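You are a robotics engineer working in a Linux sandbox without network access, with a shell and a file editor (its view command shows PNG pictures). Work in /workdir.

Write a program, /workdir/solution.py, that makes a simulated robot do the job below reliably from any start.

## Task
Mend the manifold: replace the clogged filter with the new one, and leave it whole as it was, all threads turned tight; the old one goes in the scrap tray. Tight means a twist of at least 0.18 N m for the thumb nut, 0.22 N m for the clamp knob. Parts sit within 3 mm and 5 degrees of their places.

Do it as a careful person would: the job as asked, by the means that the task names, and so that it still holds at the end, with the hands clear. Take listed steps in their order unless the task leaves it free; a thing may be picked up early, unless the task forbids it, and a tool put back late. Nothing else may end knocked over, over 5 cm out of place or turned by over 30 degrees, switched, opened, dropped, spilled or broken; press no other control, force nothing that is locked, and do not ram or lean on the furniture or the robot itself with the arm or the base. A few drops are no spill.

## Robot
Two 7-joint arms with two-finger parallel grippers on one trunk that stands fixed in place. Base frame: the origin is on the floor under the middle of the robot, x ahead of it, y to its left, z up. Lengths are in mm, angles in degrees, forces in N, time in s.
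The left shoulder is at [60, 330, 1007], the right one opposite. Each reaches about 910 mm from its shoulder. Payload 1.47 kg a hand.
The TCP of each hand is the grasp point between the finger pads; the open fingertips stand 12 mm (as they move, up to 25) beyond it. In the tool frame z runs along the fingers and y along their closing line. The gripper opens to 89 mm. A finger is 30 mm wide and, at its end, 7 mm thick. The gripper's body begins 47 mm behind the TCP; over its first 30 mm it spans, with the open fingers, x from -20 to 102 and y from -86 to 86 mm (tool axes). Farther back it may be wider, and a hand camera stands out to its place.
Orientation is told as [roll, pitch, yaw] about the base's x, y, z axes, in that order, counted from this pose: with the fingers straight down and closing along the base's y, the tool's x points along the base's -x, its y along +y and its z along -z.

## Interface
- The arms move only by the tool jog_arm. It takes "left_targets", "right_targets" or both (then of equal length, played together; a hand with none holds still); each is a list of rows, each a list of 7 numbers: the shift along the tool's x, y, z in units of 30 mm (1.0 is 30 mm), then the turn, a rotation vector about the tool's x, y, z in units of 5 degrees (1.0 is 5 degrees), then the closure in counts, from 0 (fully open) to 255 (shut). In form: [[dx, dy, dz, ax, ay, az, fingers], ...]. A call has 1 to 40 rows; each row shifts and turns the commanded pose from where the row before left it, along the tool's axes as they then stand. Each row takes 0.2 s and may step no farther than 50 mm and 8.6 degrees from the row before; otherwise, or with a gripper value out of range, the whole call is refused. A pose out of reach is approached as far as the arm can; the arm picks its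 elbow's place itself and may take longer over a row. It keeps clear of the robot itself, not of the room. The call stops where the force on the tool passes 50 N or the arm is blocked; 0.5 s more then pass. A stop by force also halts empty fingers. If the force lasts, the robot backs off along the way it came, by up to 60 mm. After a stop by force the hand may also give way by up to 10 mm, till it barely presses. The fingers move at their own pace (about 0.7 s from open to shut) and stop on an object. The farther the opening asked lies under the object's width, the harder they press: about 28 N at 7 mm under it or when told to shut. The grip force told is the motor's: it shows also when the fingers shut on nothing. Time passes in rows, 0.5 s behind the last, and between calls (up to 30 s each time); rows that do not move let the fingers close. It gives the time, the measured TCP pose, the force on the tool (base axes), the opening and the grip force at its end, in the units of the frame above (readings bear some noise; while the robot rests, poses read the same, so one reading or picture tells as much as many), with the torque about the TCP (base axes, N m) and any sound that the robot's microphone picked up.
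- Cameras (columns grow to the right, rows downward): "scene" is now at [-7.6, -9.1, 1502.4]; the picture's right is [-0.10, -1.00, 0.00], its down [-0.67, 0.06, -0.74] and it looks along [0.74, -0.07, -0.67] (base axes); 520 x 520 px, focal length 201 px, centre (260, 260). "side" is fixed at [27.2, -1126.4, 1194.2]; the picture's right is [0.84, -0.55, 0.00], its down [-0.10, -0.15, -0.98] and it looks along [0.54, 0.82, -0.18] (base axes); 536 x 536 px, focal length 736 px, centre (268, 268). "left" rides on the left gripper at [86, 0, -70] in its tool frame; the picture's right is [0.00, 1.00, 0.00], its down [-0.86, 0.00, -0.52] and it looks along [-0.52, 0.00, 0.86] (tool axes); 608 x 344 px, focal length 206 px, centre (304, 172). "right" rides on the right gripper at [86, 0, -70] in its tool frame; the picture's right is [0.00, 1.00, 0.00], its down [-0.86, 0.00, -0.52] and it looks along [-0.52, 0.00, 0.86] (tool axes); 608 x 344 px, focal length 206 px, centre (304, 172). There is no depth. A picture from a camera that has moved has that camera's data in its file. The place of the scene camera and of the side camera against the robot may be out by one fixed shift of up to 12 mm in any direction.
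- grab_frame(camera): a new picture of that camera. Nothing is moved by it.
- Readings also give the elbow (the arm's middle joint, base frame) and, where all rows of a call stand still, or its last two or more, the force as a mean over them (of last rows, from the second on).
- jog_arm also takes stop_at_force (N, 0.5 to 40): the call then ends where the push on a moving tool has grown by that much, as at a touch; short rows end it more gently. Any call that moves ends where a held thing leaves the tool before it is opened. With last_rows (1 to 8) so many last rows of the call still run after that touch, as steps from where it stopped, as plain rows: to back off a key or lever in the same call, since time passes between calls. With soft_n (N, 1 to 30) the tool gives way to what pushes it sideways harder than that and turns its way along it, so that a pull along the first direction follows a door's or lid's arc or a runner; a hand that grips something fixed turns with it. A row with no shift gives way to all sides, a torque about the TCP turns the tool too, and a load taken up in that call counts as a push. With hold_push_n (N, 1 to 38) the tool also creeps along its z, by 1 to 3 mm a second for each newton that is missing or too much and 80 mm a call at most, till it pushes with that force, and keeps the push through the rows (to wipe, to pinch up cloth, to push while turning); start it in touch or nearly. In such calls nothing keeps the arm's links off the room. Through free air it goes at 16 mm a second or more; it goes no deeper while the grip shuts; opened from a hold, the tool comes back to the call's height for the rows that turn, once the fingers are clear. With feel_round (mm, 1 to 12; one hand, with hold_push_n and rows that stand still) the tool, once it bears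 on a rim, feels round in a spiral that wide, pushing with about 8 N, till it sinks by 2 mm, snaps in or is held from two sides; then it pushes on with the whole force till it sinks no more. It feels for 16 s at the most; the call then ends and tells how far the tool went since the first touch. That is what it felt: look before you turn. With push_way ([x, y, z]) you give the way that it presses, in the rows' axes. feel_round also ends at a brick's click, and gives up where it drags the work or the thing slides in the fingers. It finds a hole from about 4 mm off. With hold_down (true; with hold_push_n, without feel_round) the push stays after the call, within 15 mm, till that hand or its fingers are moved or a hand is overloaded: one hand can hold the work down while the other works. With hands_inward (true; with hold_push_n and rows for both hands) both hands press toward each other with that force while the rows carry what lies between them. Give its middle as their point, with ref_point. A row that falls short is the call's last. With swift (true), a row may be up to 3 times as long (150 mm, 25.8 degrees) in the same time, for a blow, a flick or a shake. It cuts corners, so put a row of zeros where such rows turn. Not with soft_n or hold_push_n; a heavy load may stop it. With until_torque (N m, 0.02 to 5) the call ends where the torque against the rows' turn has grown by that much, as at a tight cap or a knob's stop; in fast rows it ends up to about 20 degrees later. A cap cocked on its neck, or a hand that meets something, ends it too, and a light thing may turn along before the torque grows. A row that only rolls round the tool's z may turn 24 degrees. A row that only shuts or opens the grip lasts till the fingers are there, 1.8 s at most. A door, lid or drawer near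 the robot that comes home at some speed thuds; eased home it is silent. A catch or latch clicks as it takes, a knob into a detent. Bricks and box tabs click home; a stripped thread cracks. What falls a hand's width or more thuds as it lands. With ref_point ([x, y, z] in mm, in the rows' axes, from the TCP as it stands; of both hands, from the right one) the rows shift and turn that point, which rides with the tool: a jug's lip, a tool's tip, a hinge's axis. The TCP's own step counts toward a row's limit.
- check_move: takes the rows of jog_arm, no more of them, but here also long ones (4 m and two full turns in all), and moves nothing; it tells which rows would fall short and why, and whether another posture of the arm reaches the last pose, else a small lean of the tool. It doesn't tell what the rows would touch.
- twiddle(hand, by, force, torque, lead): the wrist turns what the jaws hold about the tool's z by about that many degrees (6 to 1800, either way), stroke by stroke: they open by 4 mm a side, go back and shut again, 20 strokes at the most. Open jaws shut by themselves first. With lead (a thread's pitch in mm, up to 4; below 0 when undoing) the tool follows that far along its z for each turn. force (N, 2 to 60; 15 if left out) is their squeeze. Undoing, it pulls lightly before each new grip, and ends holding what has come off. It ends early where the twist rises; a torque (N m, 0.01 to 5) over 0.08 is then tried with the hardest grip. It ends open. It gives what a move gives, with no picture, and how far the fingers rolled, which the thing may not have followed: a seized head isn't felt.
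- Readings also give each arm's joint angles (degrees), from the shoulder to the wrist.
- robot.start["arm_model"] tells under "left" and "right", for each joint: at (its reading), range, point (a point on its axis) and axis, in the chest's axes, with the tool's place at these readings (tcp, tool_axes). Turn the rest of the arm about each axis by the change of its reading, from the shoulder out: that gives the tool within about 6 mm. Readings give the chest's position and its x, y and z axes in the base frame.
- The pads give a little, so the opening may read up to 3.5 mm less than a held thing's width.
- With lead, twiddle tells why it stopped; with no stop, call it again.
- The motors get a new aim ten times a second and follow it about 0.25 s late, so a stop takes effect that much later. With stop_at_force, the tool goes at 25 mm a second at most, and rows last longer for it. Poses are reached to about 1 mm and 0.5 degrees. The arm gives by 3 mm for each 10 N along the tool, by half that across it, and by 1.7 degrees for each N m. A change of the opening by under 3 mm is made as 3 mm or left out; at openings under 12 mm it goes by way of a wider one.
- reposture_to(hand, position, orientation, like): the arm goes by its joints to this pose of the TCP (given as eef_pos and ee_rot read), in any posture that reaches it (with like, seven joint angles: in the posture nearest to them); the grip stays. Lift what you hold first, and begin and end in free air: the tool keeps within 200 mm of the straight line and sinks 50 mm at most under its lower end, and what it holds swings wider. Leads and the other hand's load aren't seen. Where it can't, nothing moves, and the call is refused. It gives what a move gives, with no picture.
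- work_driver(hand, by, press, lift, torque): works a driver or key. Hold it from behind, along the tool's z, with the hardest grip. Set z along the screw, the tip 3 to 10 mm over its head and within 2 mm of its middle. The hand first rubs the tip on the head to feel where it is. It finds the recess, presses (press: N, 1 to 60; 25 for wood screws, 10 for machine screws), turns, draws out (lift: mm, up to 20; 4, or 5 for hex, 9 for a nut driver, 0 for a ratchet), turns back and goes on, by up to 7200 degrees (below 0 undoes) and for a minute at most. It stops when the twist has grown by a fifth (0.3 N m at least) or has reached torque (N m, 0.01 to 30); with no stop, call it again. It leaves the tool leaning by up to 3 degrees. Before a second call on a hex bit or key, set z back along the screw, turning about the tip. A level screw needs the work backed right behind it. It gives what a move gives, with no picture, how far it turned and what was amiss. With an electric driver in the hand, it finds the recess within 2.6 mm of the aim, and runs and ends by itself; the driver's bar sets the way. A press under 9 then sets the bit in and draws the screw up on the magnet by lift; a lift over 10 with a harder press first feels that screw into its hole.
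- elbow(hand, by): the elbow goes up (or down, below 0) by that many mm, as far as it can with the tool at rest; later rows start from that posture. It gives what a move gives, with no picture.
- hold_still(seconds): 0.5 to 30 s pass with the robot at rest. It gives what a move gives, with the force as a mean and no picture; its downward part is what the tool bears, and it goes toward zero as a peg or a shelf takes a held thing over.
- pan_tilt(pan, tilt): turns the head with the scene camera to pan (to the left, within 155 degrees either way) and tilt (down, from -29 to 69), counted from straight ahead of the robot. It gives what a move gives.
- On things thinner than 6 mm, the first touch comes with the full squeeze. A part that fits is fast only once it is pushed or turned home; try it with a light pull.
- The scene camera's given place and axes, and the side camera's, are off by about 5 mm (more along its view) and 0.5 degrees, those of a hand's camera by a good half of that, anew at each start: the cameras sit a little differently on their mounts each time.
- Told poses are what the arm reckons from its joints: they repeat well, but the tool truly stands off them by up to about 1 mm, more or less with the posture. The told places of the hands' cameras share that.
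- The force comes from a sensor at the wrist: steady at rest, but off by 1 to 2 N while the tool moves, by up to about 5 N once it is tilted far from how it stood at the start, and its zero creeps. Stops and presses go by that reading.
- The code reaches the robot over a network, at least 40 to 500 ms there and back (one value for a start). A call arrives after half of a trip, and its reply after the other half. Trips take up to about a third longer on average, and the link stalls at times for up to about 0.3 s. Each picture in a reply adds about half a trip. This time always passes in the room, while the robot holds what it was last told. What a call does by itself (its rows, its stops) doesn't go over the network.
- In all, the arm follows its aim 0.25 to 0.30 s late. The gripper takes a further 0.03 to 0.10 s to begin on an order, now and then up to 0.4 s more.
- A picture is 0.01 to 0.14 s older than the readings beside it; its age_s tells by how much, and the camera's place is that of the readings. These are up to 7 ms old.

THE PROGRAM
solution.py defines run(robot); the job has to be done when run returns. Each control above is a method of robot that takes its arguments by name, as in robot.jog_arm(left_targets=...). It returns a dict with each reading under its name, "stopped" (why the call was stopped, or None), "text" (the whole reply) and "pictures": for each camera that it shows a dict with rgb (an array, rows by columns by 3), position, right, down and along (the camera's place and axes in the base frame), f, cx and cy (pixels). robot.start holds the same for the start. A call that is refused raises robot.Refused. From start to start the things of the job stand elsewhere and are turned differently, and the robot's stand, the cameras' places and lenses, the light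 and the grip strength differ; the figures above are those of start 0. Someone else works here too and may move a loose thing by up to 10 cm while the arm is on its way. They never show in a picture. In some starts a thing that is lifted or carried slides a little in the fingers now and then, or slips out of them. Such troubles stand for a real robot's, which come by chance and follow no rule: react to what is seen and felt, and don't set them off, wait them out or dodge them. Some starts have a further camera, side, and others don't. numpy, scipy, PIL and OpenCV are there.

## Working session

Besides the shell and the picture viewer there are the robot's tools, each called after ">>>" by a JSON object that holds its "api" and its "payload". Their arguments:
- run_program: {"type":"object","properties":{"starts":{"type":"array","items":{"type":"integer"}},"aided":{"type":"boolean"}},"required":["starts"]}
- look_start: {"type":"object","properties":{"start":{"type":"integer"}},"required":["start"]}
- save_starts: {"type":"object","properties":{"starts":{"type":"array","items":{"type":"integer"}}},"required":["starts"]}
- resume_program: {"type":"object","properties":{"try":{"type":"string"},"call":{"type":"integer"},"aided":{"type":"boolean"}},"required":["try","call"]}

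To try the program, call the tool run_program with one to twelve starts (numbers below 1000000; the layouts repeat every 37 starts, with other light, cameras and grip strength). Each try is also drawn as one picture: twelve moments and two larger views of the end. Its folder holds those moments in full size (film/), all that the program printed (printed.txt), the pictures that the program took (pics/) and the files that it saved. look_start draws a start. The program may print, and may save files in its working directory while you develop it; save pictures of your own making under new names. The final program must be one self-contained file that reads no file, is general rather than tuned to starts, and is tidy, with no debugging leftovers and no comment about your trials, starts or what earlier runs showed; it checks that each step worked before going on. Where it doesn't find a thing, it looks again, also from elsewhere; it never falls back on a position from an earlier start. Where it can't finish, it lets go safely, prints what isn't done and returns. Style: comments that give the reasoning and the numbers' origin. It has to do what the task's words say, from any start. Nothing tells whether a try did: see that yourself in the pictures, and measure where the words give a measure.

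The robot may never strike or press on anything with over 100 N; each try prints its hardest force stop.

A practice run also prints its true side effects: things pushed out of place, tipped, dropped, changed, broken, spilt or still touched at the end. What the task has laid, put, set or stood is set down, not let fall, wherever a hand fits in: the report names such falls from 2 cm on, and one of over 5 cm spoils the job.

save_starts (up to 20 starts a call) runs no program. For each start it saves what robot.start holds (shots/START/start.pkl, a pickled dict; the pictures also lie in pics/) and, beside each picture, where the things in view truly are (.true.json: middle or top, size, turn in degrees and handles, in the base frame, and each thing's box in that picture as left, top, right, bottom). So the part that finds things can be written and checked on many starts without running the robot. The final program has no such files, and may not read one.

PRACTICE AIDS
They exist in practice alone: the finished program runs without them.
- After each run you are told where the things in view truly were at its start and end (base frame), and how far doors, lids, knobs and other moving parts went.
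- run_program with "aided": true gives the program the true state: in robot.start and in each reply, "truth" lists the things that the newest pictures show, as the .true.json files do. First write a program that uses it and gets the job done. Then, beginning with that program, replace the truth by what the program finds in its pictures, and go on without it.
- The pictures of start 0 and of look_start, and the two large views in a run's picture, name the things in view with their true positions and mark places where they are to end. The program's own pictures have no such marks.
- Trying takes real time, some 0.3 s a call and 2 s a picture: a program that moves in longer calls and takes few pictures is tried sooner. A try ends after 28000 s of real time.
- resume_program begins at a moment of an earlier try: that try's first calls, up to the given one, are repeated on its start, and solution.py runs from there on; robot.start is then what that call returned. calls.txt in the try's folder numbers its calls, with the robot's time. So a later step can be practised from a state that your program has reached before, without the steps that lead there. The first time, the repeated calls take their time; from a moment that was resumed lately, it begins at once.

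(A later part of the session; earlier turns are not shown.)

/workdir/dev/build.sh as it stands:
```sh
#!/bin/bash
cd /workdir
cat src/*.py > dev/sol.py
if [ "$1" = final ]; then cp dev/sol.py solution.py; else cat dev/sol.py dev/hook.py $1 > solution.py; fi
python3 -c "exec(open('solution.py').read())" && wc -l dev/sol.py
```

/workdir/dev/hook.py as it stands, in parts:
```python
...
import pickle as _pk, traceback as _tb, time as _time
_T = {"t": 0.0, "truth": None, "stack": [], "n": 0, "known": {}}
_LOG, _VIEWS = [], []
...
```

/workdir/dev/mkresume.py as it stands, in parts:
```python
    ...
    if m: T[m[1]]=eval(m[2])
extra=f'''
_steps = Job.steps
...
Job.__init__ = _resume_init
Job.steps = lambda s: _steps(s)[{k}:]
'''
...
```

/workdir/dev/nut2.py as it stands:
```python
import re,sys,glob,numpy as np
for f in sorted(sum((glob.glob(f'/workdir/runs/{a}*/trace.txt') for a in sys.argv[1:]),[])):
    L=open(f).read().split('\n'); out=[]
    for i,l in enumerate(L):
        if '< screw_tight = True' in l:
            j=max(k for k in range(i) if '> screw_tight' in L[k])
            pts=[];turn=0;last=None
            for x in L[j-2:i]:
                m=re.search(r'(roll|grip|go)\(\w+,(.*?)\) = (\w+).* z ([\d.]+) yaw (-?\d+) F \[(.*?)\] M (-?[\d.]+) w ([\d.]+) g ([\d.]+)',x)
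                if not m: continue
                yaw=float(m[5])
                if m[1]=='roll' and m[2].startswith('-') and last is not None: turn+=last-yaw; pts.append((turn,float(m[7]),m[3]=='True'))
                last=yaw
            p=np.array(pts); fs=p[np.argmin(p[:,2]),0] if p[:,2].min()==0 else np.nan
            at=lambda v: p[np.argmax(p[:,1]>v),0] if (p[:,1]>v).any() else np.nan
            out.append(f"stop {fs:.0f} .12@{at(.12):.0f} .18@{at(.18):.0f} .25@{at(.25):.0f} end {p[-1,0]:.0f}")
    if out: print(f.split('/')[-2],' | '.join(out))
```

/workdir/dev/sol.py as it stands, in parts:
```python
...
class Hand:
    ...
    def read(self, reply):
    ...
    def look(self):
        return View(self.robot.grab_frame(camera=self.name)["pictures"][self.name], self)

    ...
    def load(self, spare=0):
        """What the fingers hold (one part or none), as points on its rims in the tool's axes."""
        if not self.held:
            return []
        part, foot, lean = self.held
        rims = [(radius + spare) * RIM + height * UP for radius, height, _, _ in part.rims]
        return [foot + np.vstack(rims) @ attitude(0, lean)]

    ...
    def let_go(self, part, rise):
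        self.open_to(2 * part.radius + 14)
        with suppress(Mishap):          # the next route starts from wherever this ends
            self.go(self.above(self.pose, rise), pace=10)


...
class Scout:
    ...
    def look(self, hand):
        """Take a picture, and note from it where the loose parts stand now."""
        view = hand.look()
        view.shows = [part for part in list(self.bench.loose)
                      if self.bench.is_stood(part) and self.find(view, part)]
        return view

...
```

```bash
cd /workdir; f=runs/065_start1002/trace.txt; a=$(grep -n "> bring(new filter" $f | cut -d: -f1); b=$(grep -n "> bring(thumb nut" $f | tail -1 | cut -d: -f1); sed -n "${a},${b}p" $f | grep -v "match.*\(knob\|bowl\|washer\|nut\)\|check_grip\|  view\|carry" | sed -E 's/ J \[.*//; s/ +/ /g' | cut -c1-190; python3 - <<'EOF'
import re,glob
for f in sorted(glob.glob('/workdir/runs/065*/trace.txt')):
    L=open(f).read().split('\n'); out=[]
    lvl=[float(x) for x in re.findall(r'-?\d+\.\d+',next(l for l in L if '< survey' in l).split('post')[1])[:3]][2]
    for i,l in enumerate(L):
        if 'touch=5,bound=True' in l:
            out.append(f"{float(re.search(r' z ([0-9.]+)',l)[1])-740:.1f}/{re.search(r',(-?[0-9.]+)\),pace',l)[1][:2]}")
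    print(f.split('/')[-2],out)
EOF
```

```text
 493.3 #255 > bring(new filter,fn,fn)
 493.3 #255 > sight(new filter)
 495.7 #256 go(right,([609.80 214.00 932.01],-165.77,20.00),pace=35) = True err [-0.10 -0.10 0.29] z 932.3 yaw -166 F [-0.10 0.00 -0.20] M 0.000 w 41.6 g 0.0
 496.9 #257 go(right,([607.67 211.89 944.01],-165.77,20.00),pace=35) = True err [0.03 0.21 -0.41] z 943.6 yaw -166 F [-0.20 0.10 -0.20] M 0.000 w 41.6 g 0.0
 502.1 #258 go(right,([672.35 -462.04 944.01],-192.17,10),pace=35) = True err [-1.55 -0.26 2.39] z 946.4 yaw -192 F [-0.30 0.40 -0.10] M -0.010 w 41.6 g 0.1
 503.4 #259 go(right,([672.35 -462.04 917.73],-192.17,10),pace=35) = True err [-0.95 -0.06 0.87] z 918.6 yaw -192 F [-0.10 0.10 -0.10] M 0.000 w 41.6 g 0.0
 503.4 #260 match view35 new filter 0.95 at [698.44 -467.70 740.01] axis [0.00 0.00 1.00] moved [0.63 -0.17 0.00]
 503.4 #260 match view35 end disc 0.87 at [580.03 -448.84 740.01] axis [0.00 0.00 1.00] moved [0.66 -0.66 0.00]
 503.4 #260 < sight = True 
 503.4 #260 > pick(new filter,fn)
 503.4 #260 > best_grasp(new filter,fn,48)
 503.4 #260 < best_grasp = (right,165,0) 
 505.4 #261 > measure(right,new filter,165,0)
 508.4 #262 go(right,([698.44 -467.70 836.01],-267.17,0),pace=35) = True err [-0.14 -0.30 0.19] z 836.2 yaw -267 F [-0.30 0.00 0.20] M 0.010 w 47.7 g 0.1
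 508.4 #263 match view36 new filter 0.92 at [698.32 -467.70 740.01] axis [0.00 0.00 1.00] moved [-0.12 0.00 0.00]
 508.4 #263 match view36 end disc 0.90 at [579.74 -449.28 740.01] axis [0.00 0.00 1.00] moved [-0.29 -0.44 0.00]
 508.4 #263 match view36 new filter 0.92 at [698.32 -467.70 740.01] axis [0.00 0.00 1.00] moved [-0.12 0.00 0.00]
 510.2 #264 go(right,([698.44 -467.70 846.01],-267.17,0),pace=35) = True err [-0.54 -0.00 0.79] z 846.8 yaw -267 F [0.10 0.00 0.00] M 0.000 w 47.7 g 0.1
 513.6 #265 go(right,([698.44 -467.70 846.01],-177.17,0),pace=35) = True err [-0.04 0.30 0.49] z 846.5 yaw -177 F [0.00 0.00 0.10] M 0.010 w 47.7 g 0.1
 514.8 #266 go(right,([698.44 -467.70 836.01],-177.17,0),pace=35) = True err [-0.34 0.10 0.69] z 836.7 yaw -177 F [-0.30 0.00 0.00] M 0.010 w 47.7 g 0.0
 514.8 #267 match view37 new filter 0.90 at [697.65 -467.82 740.01] axis [0.00 0.00 1.00] moved [-0.68 -0.12 0.00]
 514.8 #267 match view37 end disc 0.92 at [579.56 -448.92 740.01] axis [0.00 0.00 1.00] moved [-0.18 0.36 0.00]
 514.8 #267 match view37 new filter 0.90 at [697.65 -467.82 740.01] axis [0.00 0.00 1.00] moved [-0.80 -0.12 0.00]
 514.8 #267 fit (view37,view36) new filter from [698.44 -467.70 770.01]: 0.91 middle [697.67 -467.85 770.01] axis [0.00 0.00 1.00]
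 514.8 #267 < measure = ([698.30 -467.79 740.01],[0.00 0.00 1.00]) 
 517.2 #268 go(right,([698.30 -467.79 832.78],-177.18,0),pace=35) = True err [0.30 0.49 0.02] z 832.8 yaw -177 F [-0.40 -0.10 0.00] M 0.020 w 47.7 g 0.0
 519.9 #269 go(right,([698.30 -467.79 809.78],-177.18,0),pace=3,touch=6) = True err [0.10 0.09 -0.58] z 809.2 yaw -177 F [-0.10 -0.20 0.00] M 0.020 w 47.7 g 0.1
 522.1 #270 go(right,([698.30 -467.79 804.78],-177.18,0),pace=0.80,touch=3) = True err [0.20 -0.11 0.22] z 805.0 yaw -177 F [-0.30 0.00 0.00] M 0.020 w 47.7 g 0.1
 524.1 #271 grip(right,new filter,([698.30 -467.79 740.01],[0.00 0.00 1.00])) = True err [0.10 -0.11 0.02] z 804.8 yaw -177 F [-0.30 0.00 0.10] M 0.020 w 28.2 g 28.1
 524.1 #271 > lift(right)
 524.1 #272 match view38 new filter 0.84 at [698.30 -467.79 740.48] axis [0.00 -0.00 1.00] moved [0.00 -0.00 0.46]
 527.1 #273 go(right,([698.30 -467.79 844.80],-177.18,0),pace=5,touch=15) = True err [0.60 -0.21 0.10] z 844.9 yaw -177 F [-0.20 -0.10 -0.20] M 0.010 w 28.2 g 27.6
 527.1 #274 match view39 new filter 0.85 at [698.80 -467.89 780.58] axis [0.00 -0.00 1.00] moved [0.00 -0.00 0.46]
 527.1 #274 < lift = right 
 527.1 #274 < pick = right 
 527.1 #274 > put_on_post(right)
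 530.7 #275 go(right,([668.90 -307.10 844.80],-162.73,0.00),pace=18) = True err [-0.10 0.30 0.20] z 845.0 yaw -163 F [-0.30 -0.20 -0.20] M 0.010 w 28.2 g 27.2
 532.5 #276 go(right,([668.90 -307.10 924.80],-162.73,0.00),pace=35) = True err [0.30 -0.20 0.70] z 925.5 yaw -163 F [-0.20 0.10 -0.40] M 0.020 w 28.2 g 27.7
 534.5 #277 go(right,([640.02 -149.73 986.80],-162.73,0.00),pace=35) = True err [0.08 0.23 0.10] z 986.9 yaw -163 F [-0.10 0.00 -0.10] M 0.010 w 28.2 g 27.7
 534.5 #277 > thread_on(right,-162.73)
 534.5 #278 match view40 new filter 0.86 at [639.87 -149.46 922.78] axis [0.00 -0.00 1.00] moved [0.00 -0.00 0.66]
 536.1 #279 go(right,([640.02 -149.73 962.80],-162.73,0.00)) = True err [-1.12 -0.07 -0.30] z 962.5 yaw -163 F [-0.10 0.10 -0.30] M 0.010 w 28.2 g 27.6
 553.2 #281 go(right,([640.02 -149.73 846.80],-162.73,0.00),pace=1.50,touch=5,bound=True) = False err [0.00 0.00 0.00] z 852.8 yaw -163 F [-0.50 0.20 0.50] M 0.010 w 28.2 g 27.6
 553.2 #281 < thread_on = True 
 557.1 #283 go(right,([640.20 -149.70 927.77],-162.70,-0.10),pace=10) = True err [-0.60 -0.50 -0.07] z 927.7 yaw -163 F [-0.50 -0.20 0.10] M 0.010 w 41.9 g 0.0
 557.1 #284 match view41 end disc 0.69 at [579.56 -448.63 740.01] axis [0.00 0.00 1.00] moved [0.00 0.00 0.00]
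 557.1 #284 match view41 new filter 0.67 at [639.93 -149.76 786.16] axis [0.00 0.00 1.00] moved [0.00 0.00 -1.85]
 557.1 #284 < put_on_post = True 
 557.1 #284 > bring(end disc,fn,fn)
 557.1 #284 > sight(end disc)
 558.9 #285 go(right,([640.20 -149.70 940.73],-162.70,-0.10),pace=35) = True err [-0.60 0.00 0.47] z 941.2 yaw -163 F [-0.50 0.20 0.00] M 0.010 w 41.9 g 0.0
 561.7 #286 go(right,([554.16 -442.83 940.73],-192.86,10),pace=35) = True err [-0.56 -0.27 0.17] z 940.9 yaw -193 F [-0.20 0.00 0.00] M 0.010 w 41.9 g 0.2
 563.2 #287 go(right,([554.16 -442.83 890.73],-192.86,10),pace=35) = True err [-0.16 0.03 -0.73] z 890.0 yaw -193 F [-0.20 0.10 -0.10] M 0.010 w 41.9 g 0.1
 563.2 #288 match view42 end disc 0.90 at [581.04 -449.26 740.01] axis [0.00 0.00 1.00] moved [1.48 -0.63 0.00]
 563.2 #288 < sight = True 
 563.2 #288 > pick(end disc,fn)
 563.2 #288 > best_grasp(end disc,fn,52)
 563.2 #288 < best_grasp = (right,180,0) 
 564.9 #289 > measure(right,end disc,180,0)
 568.4 #290 go(right,([581.04 -449.26 782.01],-102.89,0),pace=35) = True err [0.06 0.16 0.19] z 782.2 yaw -103 F [-0.60 -0.30 0.00] M 0.000 w 51.8 g 0.0
 568.4 #291 match view43 end disc 0.63 at [579.54 -449.88 740.01] axis [0.00 0.00 1.00] moved [-1.50 -0.61 0.00]
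 568.4 #291 match view43 end disc 0.63 at [579.54 -449.88 740.01] axis [0.00 0.00 1.00] moved [-1.50 -0.61 0.00]
 570.3 #292 go(right,([581.04 -449.26 792.01],-102.89,0),pace=35) = True err [-0.54 0.26 0.29] z 792.3 yaw -103 F [-0.30 -0.10 0.00] M 0.010 w 51.8 g 0.1
 573.6 #293 go(right,([581.04 -449.26 792.01],-192.89,0),pace=35) = True err [-0.24 0.16 0.09] z 792.1 yaw -193 F [-0.10 -0.10 -0.20] M 0.010 w 51.8 g 0.0
 574.9 #294 go(right,([581.04 -449.26 782.01],-192.89,0),pace=35) = True err [0.26 0.16 0.19] z 782.2 yaw -193 F [-0.40 0.10 0.10] M 0.000 w 51.8 g 0.0
 574.9 #295 match view44 end disc 0.98 at [579.64 -449.19 740.01] axis [0.00 0.00 1.00] moved [0.10 0.69 0.00]
 574.9 #295 match view44 end disc 0.98 at [579.64 -449.26 740.01] axis [0.00 0.00 1.00] moved [-1.40 0.00 0.00]
 574.9 #295 fit (view44,view43) end disc from [581.04 -449.26 743.01]: 0.79 middle [579.67 -449.17 743.01] axis [0.00 0.00 1.00]
 574.9 #295 < measure = ([579.67 -449.30 740.01],[0.00 0.00 1.00]) 
 577.3 #296 go(right,([579.67 -449.30 778.55],-192.93,0),pace=35) = True err [-0.07 -0.30 -0.05] z 778.5 yaw -193 F [-0.10 0.40 0.00] M 0.010 w 51.8 g 0.0
 579.0 #297 go(right,([579.67 -449.30 770.05],-192.93,0),pace=3,touch=6) = True err [-0.37 0.10 -0.35] z 769.7 yaw -193 F [-0.30 0.10 0.20] M 0.010 w 51.8 g 0.0
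 581.4 #298 go(right,([579.67 -449.30 765.05],-192.93,0),pace=0.80,touch=3) = True err [0.13 0.30 0.25] z 765.3 yaw -193 F [-0.30 -0.30 -0.30] M 0.010 w 51.8 g 0.1
 583.5 #299 grip(right,end disc,([579.67 -449.30 740.01],[0.00 0.00 1.00])) = True err [-0.07 0.40 0.25] z 765.3 yaw -193 F [-0.40 0.00 -0.20] M 0.020 w 32.0 g 28.2
 583.5 #299 > lift(right)
 583.5 #300 match view45 end disc 0.93 at [579.78 -448.85 740.81] axis [-0.00 -0.00 1.00] moved [-0.00 -0.00 0.79]
 586.5 #301 go(right,([579.67 -449.30 805.13],-192.93,0),pace=5,touch=15) = True err [-0.37 -0.20 -0.53] z 804.6 yaw -193 F [-0.30 -0.10 0.10] M 0.010 w 32.0 g 27.8
 586.5 #302 match view46 end disc 0.84 at [579.48 -449.45 779.99] axis [-0.00 -0.00 1.00] moved [-0.00 -0.00 0.67]
 586.5 #302 < lift = right 
 586.5 #302 < pick = right 
 586.5 #302 > put_on_post(right)
 588.2 #303 go(right,([579.67 -449.30 810.13],-192.93,0),pace=18) = True err [0.53 -0.10 0.37] z 810.5 yaw -193 F [-0.40 0.00 -0.10] M 0.000 w 32.0 g 27.7
 591.0 #304 go(right,([608.29 -306.64 810.13],-162.73,0.00),pace=18) = True err [-0.59 0.04 0.07] z 810.2 yaw -163 F [-0.30 -0.20 0.00] M 0.020 w 32.0 g 27.4
 592.2 #305 go(right,([608.29 -306.64 805.30],-162.73,0.00),pace=18) = True err [-0.39 -0.06 -0.10] z 805.2 yaw -163 F [-0.20 0.10 0.20] M 0.010 w 32.0 g 27.9
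 594.4 #306 go(right,([608.29 -306.64 940.30],-162.73,0.00),pace=35) = True err [-0.49 0.54 0.50] z 940.8 yaw -163 F [-0.20 -0.10 0.00] M 0.010 w 32.0 g 27.1
 596.6 #307 go(right,([639.85 -149.79 940.30],-162.73,0.00),pace=35) = True err [0.05 0.29 -0.30] z 940.0 yaw -163 F [-0.60 -0.10 -0.10] M 0.010 w 32.0 g 27.6
 597.9 #308 go(right,([639.85 -149.79 935.30],-162.73,0.00),pace=35) = True err [-0.05 -0.31 -1.00] z 934.3 yaw -163 F [-0.60 0.20 -0.20] M 0.010 w 32.0 g 27.5
 597.9 #308 > thread_on(right,-162.73)
 597.9 #309 match view47 end disc 0.90 at [639.88 -150.08 909.90] axis [0.00 0.00 1.00] moved [0.00 0.00 0.89]
 599.6 #310 go(right,([639.85 -149.79 923.30],-162.73,0.00)) = True err [-0.45 -0.11 -0.10] z 923.2 yaw -163 F [-0.50 0.00 -0.40] M 0.010 w 32.0 g 27.6
 612.2 #312 go(right,([639.85 -149.79 867.30],-162.73,0.00),pace=1.00,touch=5,bound=True) = False err [0.00 0.00 0.00] z 873.1 yaw -163 F [-0.70 0.10 0.60] M 0.020 w 32.0 g 27.6
 612.2 #312 < thread_on = True 
 615.6 #314 go(right,([639.80 -149.30 927.60],-162.90,0.00),pace=10) = True err [-0.10 0.10 -0.10] z 927.5 yaw -163 F [-0.50 0.10 -0.10] M 0.020 w 45.4 g 0.1
 615.6 #315 match view48 end disc 0.74 at [639.93 -149.76 847.93] axis [0.00 0.00 1.00] moved [0.00 0.00 -0.08]
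 615.6 #315 < put_on_post = True 
 615.6 #315 > bring(thumb nut,fn,fn)
065_start1000 ['112.9/0.', '136.7/0.', '133.6/0.', '146.7/0.', '128.7/0.', '164.0/0.', '182.3/0.']
065_start1001 ['113.4/0.', '136.6/0.', '152.7/0.', '134.5/0.', '129.5/0.', '164.3/0.', '182.0/0.']
065_start1002 ['112.8/0.', '133.1/0.', '146.2/0.', '129.3/0.', '163.8/0.', '182.0/0.']
065_start1003 ['112.1/0.', '135.3/0.', '135.6/0.', '135.2/0.', '136.1/0.', '136.2/0.', '132.6/0.', '149.1/0.', '135.5/0.', '176.9/0.', '176.7/0.', '176.8/0.', '177.4/0.', '177.9/0.', '163.3/0.', '181.0/0.']
065_start1004 ['112.7/10', '136.3/0.', '133.2/0.', '147.1/0.', '128.8/0.', '163.5/0.', '181.8/0.']
065_start1005 ['112.9/0.', '133.2/0.', '146.9/0.', '129.5/0.', '163.4/0.', '182.8/0.']
065_start1006 ['113.3/0.', '133.7/0.', '147.9/0.', '128.8/0.', '163.7/0.', '182.0/0.']
065_start1007 ['112.5/0.', '132.5/0.', '146.6/0.', '128.6/0.', '164.6/0.', '181.3/0.']
065_start1008 ['124.0/40', '109.9/40', '148.2/0.', '136.4/0.', '136.5/0.', '137.1/0.', '133.5/0.', '147.4/0.', '128.7/0.', '164.0/0.', '182.5/0.']
065_start1009 ['111.6/10', '132.6/0.', '146.6/0.', '127.8/20', '163.9/0.', '181.8/0.']
065_start1010 ['113.9/0.', '133.9/0.', '146.9/0.', '129.9/0.', '164.0/0.', '182.1/0.']
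065_start1011 ['113.3/10', '134.0/0.', '147.2/0.', '146.8/10', '129.1/10', '163.7/0.', '182.2/0.']
```

```bash
cd /workdir; for s in 1007 1005; do grep "> screw_tight(.*thumb" runs/065_start$s/trace.txt; done; (echo "VARIANT = 0"; cat dev/exp_t2.py) > solution.py
```

```text
  611.4 #342    > screw_tight(right,thumb nut)
  716.8 #333    > screw_tight(right,thumb nut)
```

>>> {"api": "resume_program", "payload": {"try": "065_start1007", "call": 342, "aided": true}}

```text
start 1007: the program ran to its end; ended at 740 s after 97 calls; force stops 0; side effects: mf nut is still touched; picture: runs/069_start1007/film.png
truly, at the start (base frame, mm): bowl seal middle [640.0, -150.0, 782.0], turned -90.0 degrees; new filter middle [646.0, -265.0, 770.0], turned -131.0 degrees; filter bowl middle [640.0, -150.0, 831.0], turned -90.0 degrees; fiber washer middle [640.0, -150.0, 880.0], turned -90.0 degrees; clamp knob middle [640.0, -150.0, 894.0], turned -90.0 degrees; scrap top [629.0, 182.0, 744.0], turned -79.0 degrees
truly, at the end (base frame, mm): bowl seal middle [640.0, -150.0, 782.0], turned -90.0 degrees; new filter middle [641.0, -150.0, 818.0], turned -120.0 degrees; end disc middle [640.0, -150.0, 851.0], turned -60.0 degrees; filter bowl middle [751.0, -370.0, 787.0], turned -96.0 degrees; fiber washer middle [581.0, -350.0, 742.0], turned -109.0 degrees; thumb nut middle [640.0, -150.0, 859.0], turned -34.0 degrees; clamp knob middle [580.0, -9.0, 752.0], turned 179.0 degrees; clogged filter middle [629.0, 181.0, 774.0], turned -95.0 degrees; scrap top [629.0, 182.0, 744.0], turned -79.0 degrees; leaflet middle [952.0, -159.0, 873.0], turned -79.0 degrees; scrap tray middle [629.0, 182.0, 755.0], turned -79.0 degrees
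[n-63 d-59 f-120 z865 t0]
[n27 d-59 f-120 z864 t0] [n117 d-59 f-120 z864 t0] [n-154 d-59 f-120 z863 t0] [n-64 d-59 f-120 z862 t0] [n26 d-59 f-120 z861 t0] [n116 d-59 f-120 z861 t0] [n-155 d-59 f-120 z860 t0] 
2060 [n35 d-59 f-120 z860 t0] -0.01 0.02 0.01 0.02 [n15 d-59 f-120 z859 t0] 0.01 0.03 0.04 0.02 [n-5 d-60 f-120 z859 t0] 0.09 0.08 0.19 0.21 [n-25 d-60 f-120 z859 t0] 0.22 0.18 0.09 0.02 [n-27 d-60 f-120 z859 t0] 0.15 0.22 0.25 0.18 [n-31 d-60 f-120 z859 t0]
2160 [n-31 d-60 f-120 z859 t0] 0.02 0.25 0.34 0.20 [n-32 d-60 f-120 z859 t0] 0.21 0.11 0.04 0.21 [n-32 d-60 f-120 z859 t0] 0.35 0.28 0.16 0.15 [n-33 d-60 f-120 z859 t0] 0.06 0.18 0.37 0.19 [n-33 d-60 f-120 z859 t0] 0.20 0.12 0.12 0.14 [n-33 d-60 f-120 z859 t0] 0.36 0.25 0.21 0.12 [n-34 d-60 f-120 z859 t0]
```

```bash
cd /workdir; python3 - <<'EOF'
s=open('dev/mkresume.py').read()
s=s.replace("extra=f'''","T.update(eval(os.environ.get('TT','{}')))\nextra=f'''",1)
s=s.replace("_steps(s)[{k}:]","_steps(s)[{k}:{os.environ.get('TO','')}]")
open('dev/mkresume.py','w').write(s)
EOF
cat > /tmp/T1002 <<'EOF'
{'filter bowl':[590,0,787],'fiber washer':[661,-300,742],'clamp knob':[580,-290,752],'thumb nut':[590,-370,745.5],'clogged filter':[615,215,774],'new filter':[640,-150,818],'end disc':[640,-150,851]}
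EOF
TT="$(cat /tmp/T1002)" TO=10 python3 dev/mkresume.py 065_start1002 9
```

```text
1596 dev/sol.py
call 315   615.6 #315 > bring(thumb nut,fn,fn)
```

>>> {"api": "resume_program", "payload": {"try": "065_start1002", "call": 315, "aided": true}}

```text
start 1002: the program ran to its end; ended at 889 s after 157 calls; force stops 0; side effects: none; picture: runs/070_start1002/film.png
truly, at the start (base frame, mm): bowl seal middle [640.0, -150.0, 782.0], turned -90.0 degrees; new filter middle [698.0, -468.0, 770.0], turned -109.0 degrees; filter bowl middle [640.0, -150.0, 831.0], turned -90.0 degrees; fiber washer middle [640.0, -150.0, 880.0], turned -90.0 degrees; clamp knob middle [640.0, -150.0, 894.0], turned -90.0 degrees; scrap top [610.0, 210.0, 744.0], turned -53.0 degrees
truly, at the end (base frame, mm): bowl seal middle [640.0, -150.0, 782.0], turned -90.0 degrees; new filter middle [640.0, -150.0, 818.0], turned -112.0 degrees; filter bowl middle [590.0, 0.0, 787.0], turned -90.0 degrees; fiber washer middle [661.0, -300.0, 742.0], turned -89.0 degrees; clamp knob middle [580.0, -290.0, 752.0], turned 167.0 degrees; clogged filter middle [615.0, 215.0, 774.0], turned -93.0 degrees; scrap top [610.0, 210.0, 744.0], turned -53.0 degrees; scrap tray middle [610.0, 210.0, 755.0], turned -53.0 degrees
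t 888.7 calls 470 views 7 cpu 3
```

```bash
cd /workdir; python3 dev/nut2.py 070; grep TRUTH runs/070*/trace.txt | grep "disc\|new f" | cut -c1-120
```

```text
070_start1002 stop 2131 .12@2187 .18@2217 .25@2325 end 2367
  622.1 #319     TRUTH new filter [640.0, -150.0, 818.0] tilt 0
  658.3 #339       TRUTH end disc [640.0, -149.0, 851.0] tilt 0
  885.1 #469     TRUTH end disc [640.0, -150.0, 851.0] tilt 0
```

```bash
cd /workdir; cat > /tmp/x.py <<'EOF'
_st2 = Job.steps
def _nudge(s):
    h = s.main
    h.go(h.pose._replace(p=h.pose.p + [0, -0.6, 0]), bound=True)
    h.let_go(DISC, 55); s.look(h)
Job.steps = lambda s: [("nudge", _nudge, (s,))] + _st2(s)
_ri = Job.__init__
def _ri2(s, robot):
    _ri(s, robot); s.main.closure = (89.8 - 23) / 0.3545
Job.__init__ = _ri2
EOF
AT=312 TT="$(cat /tmp/T1002)" TO=10 python3 dev/mkresume.py 065_start1002 9 /tmp/x.py
```

```text
1596 dev/sol.py
call 312   615.6 #314   go(right,([639.80 -149.30 927.60],-162.90,0.00),pace=10) = True err [-0.10 0.10 -0.10] z 927.5 yaw -163 F [-0.50 0.10 -0.10] M 0.020 w 45.4 g 0.1 J [2, 29, 19, 84, -10, 67, 6]
```

>>> {"api": "resume_program", "payload": {"try": "065_start1002", "call": 312, "aided": true}}

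```text
start 1002: the program ran to its end; ended at 618 s after 6 calls; force stops 0; side effects: none; picture: runs/071_start1002/film.png
truly, at the start (base frame, mm): bowl seal middle [640.0, -150.0, 782.0], turned -90.0 degrees; new filter middle [698.0, -468.0, 770.0], turned -109.0 degrees; filter bowl middle [640.0, -150.0, 831.0], turned -90.0 degrees; fiber washer middle [640.0, -150.0, 880.0], turned -90.0 degrees; clamp knob middle [640.0, -150.0, 894.0], turned -90.0 degrees; scrap top [610.0, 210.0, 744.0], turned -53.0 degrees
truly, at the end (base frame, mm): bowl seal middle [640.0, -150.0, 782.0], turned -90.0 degrees; new filter middle [640.0, -150.0, 818.0], turned -95.0 degrees; end disc middle [640.0, -150.0, 851.0], turned -44.0 degrees; filter bowl middle [590.0, 0.0, 787.0], turned -90.0 degrees; fiber washer middle [661.0, -300.0, 742.0], turned -89.0 degrees; thumb nut middle [590.0, -370.0, 745.0], turned 156.0 degrees; clamp knob middle [580.0, -290.0, 752.0], turned 167.0 degrees; clogged filter middle [615.0, 215.0, 774.0], turned -93.0 degrees; scrap top [610.0, 210.0, 744.0], turned -53.0 degrees; leaflet middle [917.0, -247.0, 873.0], turned -105.0 degrees; scrap tray middle [610.0, 210.0, 755.0], turned -53.0 degrees
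~~^^^^^^^^^^^^
  File "solution.py", line 1713, in _nudge
    h.let_go(DISC, 55); s.look(h)
                        ~~~~~~^^^
  File "solution.py", line 979, in look
    if self.bench.is_stood(part) and self.find(view, part)]
                                     ~~~~~~~~~^^^^^^^^^^^^
  File "solution.py", line 1093, in find
    there, place = match(view, part, last, 8)
                   ~~~~~^^^^^^^^^^^^^^^^^^^^^
  File "solution.py", line 1672, in match
    if (r[0] > 0.45 and (span != 8 or _T["stack"][-1].split(":")[0] not in ("check_grip", "park") or np.linalg.norm(r[1].foot - place.foot) > 6)) or len(directions) == 1 or _T["stack"][-1].startswith("measure"): _log(f"  match view{view.index} {part.name} {r[0]:.2f} at {_fmt(r[1].foot)} axis {_fmt(r[1].axis)} moved {_fmt(r[1].foot - place.foot)}")
                                      ~~~~~~~~~~~^^^^
IndexError: list index out of range

t 617.7 calls 316 views 1 cpu 0
```

```bash
cd /workdir; python3 dev/nut2.py 071; grep TRUTH runs/071*/trace.txt | grep "disc\|new f" | cut -c1-120; head -8 runs/071*/trace.txt | cut -c1-200
```

```text
  617.7 #316   TRUTH new filter [640.0, -150.0, 818.0] tilt 0
  617.7 #316   TRUTH end disc [640.0, -150.0, 851.0] tilt 0
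  614.2 #313 go(right,([639.70 -149.80 873.20],-162.90,0.00),bound=True) = True err [0.00 -0.60 -0.10] z 873.1 yaw -163 F [-0.50 0.50 0.10] M 0.010 w 32.0 g 27.5 J [2, 32, 18, 89, -11, 59, 7]
  617.7 #315 go(right,([639.70 -149.80 928.20],-162.90,0.00),pace=10) = True err [-0.20 -0.40 0.80] z 929.0 yaw -163 F [-0.20 0.00 -0.20] M 0.010 w 46.1 g 0.1 J [2, 29, 19, 84, -10, 67, 5]
  617.7 #316   TRUTH bowl seal [640.0, -150.0, 782.0] tilt 0
  617.7 #316   TRUTH new filter [640.0, -150.0, 818.0] tilt 0
  617.7 #316   TRUTH end disc [640.0, -150.0, 851.0] tilt 0
  617.7 #316   TRUTH filter bowl [590.0, 0.0, 787.0] tilt 0
  617.7 #316   TRUTH fiber washer [661.0, -300.0, 742.0] tilt 0
  617.7 #316   TRUTH thumb nut [590.0, -370.0, 745.0] tilt 0
```

```bash
cd /workdir; sed -i 's/"stack": \[\], "n": 0/"stack": [], "n": 0/' dev/hook.py; sed -i 's/h.let_go(DISC, 55); s.look(h)/h.let_go(DISC, 55)/' /tmp/x.py
AT=312 TT="$(cat /tmp/T1002)" TO=10 python3 dev/mkresume.py 065_start1002 9 /tmp/x.py
```

```text
1596 dev/sol.py
call 312   615.6 #314   go(right,([639.80 -149.30 927.60],-162.90,0.00),pace=10) = True err [-0.10 0.10 -0.10] z 927.5 yaw -163 F [-0.50 0.10 -0.10] M 0.020 w 45.4 g 0.1 J [2, 29, 19, 84, -10, 67, 6]
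```

>>> {"api": "resume_program", "payload": {"try": "065_start1002", "call": 312, "aided": true}}

```text
start 1002: the program ran to its end; ended at 888 s after 161 calls; force stops 0; side effects: none; picture: runs/072_start1002/film.png
truly, at the start (base frame, mm): bowl seal middle [640.0, -150.0, 782.0], turned -90.0 degrees; new filter middle [698.0, -468.0, 770.0], turned -109.0 degrees; filter bowl middle [640.0, -150.0, 831.0], turned -90.0 degrees; fiber washer middle [640.0, -150.0, 880.0], turned -90.0 degrees; clamp knob middle [640.0, -150.0, 894.0], turned -90.0 degrees; scrap top [610.0, 210.0, 744.0], turned -53.0 degrees
truly, at the end (base frame, mm): bowl seal middle [640.0, -150.0, 782.0], turned -90.0 degrees; new filter middle [640.0, -150.0, 818.0], turned -111.0 degrees; filter bowl middle [590.0, 0.0, 787.0], turned -90.0 degrees; fiber washer middle [661.0, -300.0, 742.0], turned -89.0 degrees; thumb nut middle [640.0, -150.0, 859.0], turned -122.0 degrees; clamp knob middle [580.0, -290.0, 752.0], turned 167.0 degrees; clogged filter middle [615.0, 215.0, 774.0], turned -93.0 degrees; scrap top [610.0, 210.0, 744.0], turned -53.0 degrees; scrap tray middle [610.0, 210.0, 755.0], turned -53.0 degrees
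t 887.8 calls 471 views 8 cpu 3
```

```bash
cd /workdir; python3 dev/nut2.py 072; grep TRUTH runs/072*/trace.txt | grep "disc\|new f" | cut -c1-120
```

```text
072_start1002 stop 2128 .12@2205 .18@2220 .25@2257 end 2364
  622.9 #319     TRUTH new filter [640.0, -150.0, 818.0] tilt 0
  658.6 #339       TRUTH end disc [640.0, -150.0, 851.0] tilt 0
```

```bash
cd /workdir; for s in 1002 1007; do grep -A3 "> unscrew(.*thumb" runs/065_start$s/trace.txt | cut -c1-170; done; cat > dev/exp_t3.py <<'EOF'
def run(robot):
    w = 26
    shut = (89.8 - (w - 9)) / 0.3545; wide = (89.8 - (w + 12)) / 0.3545
    S = {"c": shut}
    def jog(rows, **k): return robot.jog_arm(right_targets=rows + [[0]*6+[S["c"]]], **k)
    def yaw():
        T = {t["name"]: t for t in robot.grab_frame(camera="right")["truth"]}
        return "[" + " ".join(f"{k}{T[n]['yaw']:.0f}" for k, n in (("n", "thumb nut"), ("d", "end disc"), ("f", "clogged filter")) if n in T) + f" z{T['thumb nut']['centre'][2]:.0f}]"
    def roll(deg, pace=23.9, rise=0, **k):
        n = int(abs(deg) / pace + 0.999)
        return jog([[0,0,-rise/30/n,0,0,-deg/5/n,S["c"]]]*n, **k)
    def fingers(c): S["c"] = c; return jog([])
    out = [yaw()]
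    for i in range(1, 17):
        out.append(f"{roll(4)['right_moment'][2]:.2f}" + (" " + yaw() if i % 4 == 0 else ""))
    print("undo", " ".join(out))
    roll(200, 23.9, 0.55); print(yaw()); roll(-140, 23.9, -0.4); out = [yaw()]
    for i in range(1, 33):
        out.append(f"{roll(-5)['right_moment'][2]:.2f}" + (" " + yaw() if i % 4 == 0 else ""))
    print("do", " ".join(out))
EOF
cp dev/exp_t3.py solution.py
```

```text
  292.5 #153   > unscrew(right,thumb nut)
  293.7 #154    go(right,([639.93 -149.76 880.86],-297.73,0)) = True err [0.27 0.46 0.34] z 881.2 yaw -298 F [-0.10 0.00 0.00] M 0.020 w 40.0 g 0.0 J [20, 31, -3, 88, 2, 
  295.7 #155    grip(right,thumb nut,([639.93 -149.76 854.01],[0.00 0.00 1.00])) = True err [0.07 -0.44 0.04] z 880.9 yaw -298 F [0.20 0.30 -0.10] M 0.030 w 25.9 g 27.7 J
  299.2 #156    roll(right,270,0.75) = True err [-0.33 0.16 -0.01] z 881.6 yaw -28 F [-0.10 -0.40 -0.20] M 0.040 w 25.9 g 27.3 J [-16, 39, 44, 87, -29, 65, -117]
  269.5 #156   > unscrew(right,thumb nut)
  270.6 #157    go(right,([639.41 -150.68 880.57],-297.82,0)) = True err [0.29 0.18 -0.37] z 880.2 yaw -298 F [-0.10 0.10 0.20] M 0.000 w 40.1 g 0.1 J [27, 31, -13, 89, 7
  272.1 #158    grip(right,thumb nut,([639.41 -150.68 853.72],[0.00 0.00 1.00])) = True err [0.19 0.38 -0.37] z 880.2 yaw -298 F [-1.00 0.10 0.70] M 0.010 w 25.8 g 27.6 J
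  275.4 #159    roll(right,270,0.75) = True err [0.39 -0.02 -0.22] z 881.1 yaw -28 F [-0.10 0.30 -0.20] M 0.030 w 25.8 g 27.7 J [-7, 35, 32, 88, -20, 62, -122]
```

>>> {"api": "resume_program", "payload": {"try": "065_start1002", "call": 155, "aided": true}}

```text
start 1002: the program ran to its end; ended at 367 s after 65 calls; force stops 0; side effects: mf nut is still touched; picture: runs/073_start1002/film.png
truly, at the start (base frame, mm): bowl seal middle [640.0, -150.0, 782.0], turned -90.0 degrees; new filter middle [698.0, -468.0, 770.0], turned -109.0 degrees; filter bowl middle [640.0, -150.0, 831.0], turned -90.0 degrees; fiber washer middle [640.0, -150.0, 880.0], turned -90.0 degrees; clamp knob middle [640.0, -150.0, 894.0], turned -90.0 degrees; scrap top [610.0, 210.0, 744.0], turned -53.0 degrees
truly, at the end (base frame, mm): bowl seal middle [640.0, -150.0, 782.0], turned -90.0 degrees; new filter middle [698.0, -468.0, 770.0], turned -109.0 degrees; end disc middle [640.0, -150.0, 851.0], turned -94.0 degrees; filter bowl middle [590.0, 0.0, 787.0], turned -90.0 degrees; fiber washer middle [661.0, -300.0, 742.0], turned -89.0 degrees; thumb nut middle [640.0, -150.0, 859.0], turned -109.0 degrees; clamp knob middle [580.0, -290.0, 752.0], turned 167.0 degrees; clogged filter middle [640.0, -150.0, 818.0], turned -91.0 degrees; scrap top [610.0, 210.0, 744.0], turned -53.0 degrees; leaflet middle [917.0, -247.0, 873.0], turned -105.0 degrees; scrap tray middle [610.0, 210.0, 755.0], turned -53.0 degrees
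undo [n-90 d-90 f-90 z859] -0.07 -0.03 -0.04 -0.04 [n-74 d-88 f-89 z859] -0.03 -0.04 -0.02 -0.04 [n-58 d-86 f-89 z859] -0.02 -0.03 -0.01 -0.01 [n-43 d-85 f-89 z859] -0.03 -0.02 -0.02 -0.02 [n-26 d-84 f-88 z859]
[n173 d-84 f-88 z860]
do [n33 d-84 f-88 z860] 0.01 0.04 0.04 0.04 [n13 d-84 f-88 z860] 0.03 0.03 0.04 0.04 [n-7 d-84 f-88 z859] 0.03 0.05 0.06 0.04 [n-27 d-85 f-88 z859] 0.05 0.07 0.07 0.07 [n-47 d-85 f-89 z859] 0.07 0.07 0.07 0.08 [n-67 d-87 f-89 z859] 0.09 0.09 0.14 0.14 [n-86 d-89 f-90 z859] 0.13 0.10 0.10 0.16 [n-106 d-92 f-91 z859] 0.18 0.12 0.07 0.23 [n-109 d-94 f-91 z859]
```

>>> {"api": "resume_program", "payload": {"try": "065_start1007", "call": 158, "aided": true}}

```text
start 1007: the program ran to its end; ended at 332 s after 65 calls; force stops 0; side effects: mf nut is still touched; picture: runs/074_start1007/film.png
truly, at the start (base frame, mm): bowl seal middle [640.0, -150.0, 782.0], turned -90.0 degrees; new filter middle [646.0, -265.0, 770.0], turned -131.0 degrees; filter bowl middle [640.0, -150.0, 831.0], turned -90.0 degrees; fiber washer middle [640.0, -150.0, 880.0], turned -90.0 degrees; clamp knob middle [640.0, -150.0, 894.0], turned -90.0 degrees; scrap top [629.0, 182.0, 744.0], turned -79.0 degrees
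truly, at the end (base frame, mm): bowl seal middle [640.0, -150.0, 782.0], turned -90.0 degrees; new filter middle [646.0, -265.0, 770.0], turned -131.0 degrees; end disc middle [640.0, -150.0, 851.0], turned -93.0 degrees; filter bowl middle [751.0, -370.0, 787.0], turned -96.0 degrees; fiber washer middle [581.0, -350.0, 742.0], turned -109.0 degrees; thumb nut middle [640.0, -150.0, 859.0], turned -108.0 degrees; clamp knob middle [580.0, -9.0, 752.0], turned 179.0 degrees; clogged filter middle [640.0, -150.0, 818.0], turned -91.0 degrees; scrap top [629.0, 182.0, 744.0], turned -79.0 degrees; leaflet middle [952.0, -159.0, 873.0], turned -79.0 degrees; scrap tray middle [629.0, 182.0, 755.0], turned -79.0 degrees
undo [n-90 d-90 f-90 z859] -0.03 -0.05 -0.09 -0.03 [n-74 d-88 f-89 z859] -0.04 -0.04 -0.07 -0.04 [n-58 d-86 f-89 z859] -0.04 -0.03 -0.03 -0.03 [n-42 d-85 f-89 z859] -0.03 -0.03 -0.03 -0.03 [n-26 d-85 f-88 z859]
[n174 d-85 f-88 z860]
do [n34 d-85 f-88 z860] 0.00 0.01 -0.01 0.02 [n14 d-85 f-88 z860] -0.01 -0.01 0.02 0.00 [n-6 d-85 f-88 z859] 0.04 0.05 0.04 0.04 [n-26 d-85 f-89 z859] 0.05 0.05 0.06 0.04 [n-46 d-86 f-89 z859] 0.06 0.05 0.06 0.06 [n-66 d-87 f-89 z859] 0.07 0.07 0.08 0.12 [n-86 d-89 f-90 z859] 0.13 0.10 0.09 0.11 [n-106 d-91 f-90 z859] 0.10 0.12 0.04 0.15 [n-108 d-93 f-91 z859]
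```

```bash
cd /workdir; cat > /tmp/q.py <<'EOF'
import pickle,glob,re
for f in sorted(glob.glob('/workdir/runs/0[1-7]*/views.pkl')):
    try: V=pickle.load(open(f,'rb'))
    except Exception: continue
    o=[]
    for name in ('thumb nut','clamp knob'):
        a=b=None
        for v in V:
            if not isinstance(v,dict) or not v.get('stack'): continue
            t=next((t for t in v.get('truth') or [] if t['name']==name),None)
            if t and 'thread_on:' in v['stack'] and v['stack'][0].endswith(name): a=t['yaw']
            if t and v['stack'][-1].startswith('put_on_post') and v['stack'][0].endswith(name): b=t['yaw']
        if a is not None and b is not None: o.append(f"{name[:5]} {a:.0f}->{b:.0f} ({2160+((a-b+180)%360-180):.0f})")
    if o: print(f.split('/')[-2],*o,sep='  ')
EOF
python3 /tmp/q.py | tail -70
python3 - <<'EOF'
s=open('/workdir/dev/exp_t3.py').read()
a=s.index('    out = [yaw()]\n    for i in range(1, 17)')
s=s[:a]+'''    fingers(wide); roll(200); fingers(shut); out = [yaw()]
    for i in range(1, 49):
        out.append(f"{roll(-4)['right_moment'][2]:.2f}" + (" " + yaw() if i % 4 == 0 else ""))
    print("do", " ".join(out))
'''
open('/workdir/solution.py','w').write(s)
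EOF
```

```text
016_start0  thumb -51->-17 (2126)  clamp -45->-70 (2185)
016_start19  thumb -45->-10 (2125)  clamp -41->-64 (2183)
016_start22  thumb -47->-131 (2244)  clamp -39->-61 (2182)
020_start23  thumb -50->-16 (2126)  clamp -61->-84 (2183)
020_start24  thumb -48->-15 (2127)  clamp -45->-70 (2185)
020_start25  thumb -54->-19 (2125)  clamp -57->-75 (2178)
020_start26  thumb -49->-17 (2128)  clamp -50->-77 (2187)
020_start27  thumb -60->-27 (2127)  clamp 154->124 (2190)
020_start28  thumb -44->-11 (2127)  clamp -58->-82 (2184)
020_start29  thumb -69->-35 (2126)  clamp -45->-70 (2185)
020_start30  thumb -68->-33 (2125)  clamp -60->-80 (2180)
020_start31  thumb -50->-121 (2231)  clamp -45->-70 (2185)
020_start32  thumb -62->-30 (2128)  clamp -59->-83 (2184)
020_start33  thumb -53->-110 (2217)  clamp -44->-70 (2186)
020_start35  thumb -49->-15 (2126)  clamp -45->-70 (2185)
033_start30  thumb -68->-68 (2160)
034_start31  thumb -50->-52 (2162)
053_start37  thumb -52->-23 (2131)  clamp -45->-71 (2186)
053_start38  thumb -54->-24 (2130)  clamp -44->-74 (2190)
053_start39  thumb -56->-24 (2128)  clamp -44->-71 (2187)
053_start40  thumb -45->-15 (2130)  clamp -43->-74 (2191)
053_start41  thumb -70->-38 (2128)  clamp -59->-89 (2190)
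053_start43  thumb -50->-21 (2131)  clamp -45->-71 (2186)
053_start44  thumb -49->-18 (2129)  clamp -44->-74 (2190)
053_start45  thumb -64->-34 (2130)  clamp -59->-88 (2189)
053_start46  thumb -53->-23 (2130)  clamp -60->-89 (2189)
053_start47  thumb -52->-20 (2128)  clamp -44->-75 (2191)
053_start48  thumb -71->-40 (2129)  clamp -60->-86 (2186)
058_start50  thumb -85->-52 (2127)  clamp -23->-49 (2186)
061_start56  thumb -96->-66 (2130)  clamp -45->-71 (2186)
062_start58  thumb -47->-17 (2130)  clamp 164->134 (2190)
063_start60  thumb -18->12 (2130)  clamp -61->-90 (2189)
063_start68  thumb 85->117 (2128)  clamp -43->-70 (2187)
063_start70  thumb 55->87 (2128)  clamp -43->-74 (2191)
064_start71  thumb -24->6 (2130)  clamp -46->-76 (2190)
070_start1002  thumb -46->-123 (2237)
072_start1002  thumb -46->-122 (2236)
```

>>> {"api": "resume_program", "payload": {"try": "065_start1007", "call": 158, "aided": true}}

```text
start 1007: the program ran to its end; ended at 332 s after 64 calls; force stops 0; side effects: mf nut is still touched; picture: runs/075_start1007/film.png
truly, at the start (base frame, mm): bowl seal middle [640.0, -150.0, 782.0], turned -90.0 degrees; new filter middle [646.0, -265.0, 770.0], turned -131.0 degrees; filter bowl middle [640.0, -150.0, 831.0], turned -90.0 degrees; fiber washer middle [640.0, -150.0, 880.0], turned -90.0 degrees; clamp knob middle [640.0, -150.0, 894.0], turned -90.0 degrees; scrap top [629.0, 182.0, 744.0], turned -79.0 degrees
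truly, at the end (base frame, mm): bowl seal middle [640.0, -150.0, 782.0], turned -90.0 degrees; new filter middle [646.0, -265.0, 770.0], turned -131.0 degrees; end disc middle [640.0, -150.0, 851.0], turned -112.0 degrees; filter bowl middle [751.0, -370.0, 787.0], turned -96.0 degrees; fiber washer middle [581.0, -350.0, 742.0], turned -109.0 degrees; thumb nut middle [640.0, -150.0, 859.0], turned -144.0 degrees; clamp knob middle [580.0, -9.0, 752.0], turned 179.0 degrees; clogged filter middle [640.0, -150.0, 818.0], turned -99.0 degrees; scrap top [629.0, 182.0, 744.0], turned -79.0 degrees; leaflet middle [952.0, -159.0, 873.0], turned -79.0 degrees; scrap tray middle [629.0, 182.0, 755.0], turned -79.0 degrees
do [n-90 d-90 f-90 z859] 0.05 0.08 0.10 0.11 [n-99 d-92 f-91 z859] 0.12 0.12 0.11 0.14 [n-113 d-94 f-92 z859] 0.15 0.12 0.21 0.20 [n-126 d-98 f-93 z859] 0.13 0.22 0.21 0.16 [n-129 d-100 f-94 z859] 0.08 0.04 0.14 0.17 [n-131 d-101 f-94 z859] 0.15 0.17 0.18 0.20 [n-133 d-104 f-96 z859] 0.12 0.13 -0.01 0.15 [n-135 d-105 f-96 z859] 0.20 0.23 0.13 0.17 [n-137 d-107 f-97 z859] 0.17 0.14 0.09 0.10 [n-138 d-108 f-97 z859] 0.18 0.32 0.19 0.15 [n-141 d-110 f-98 z859] 0.13 0.15 0.07 0.10 [n-141 d-110 f-99 z859] 0.15 0.21 0.21 0.14 [n-144 d-112 f-99 z859]
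```

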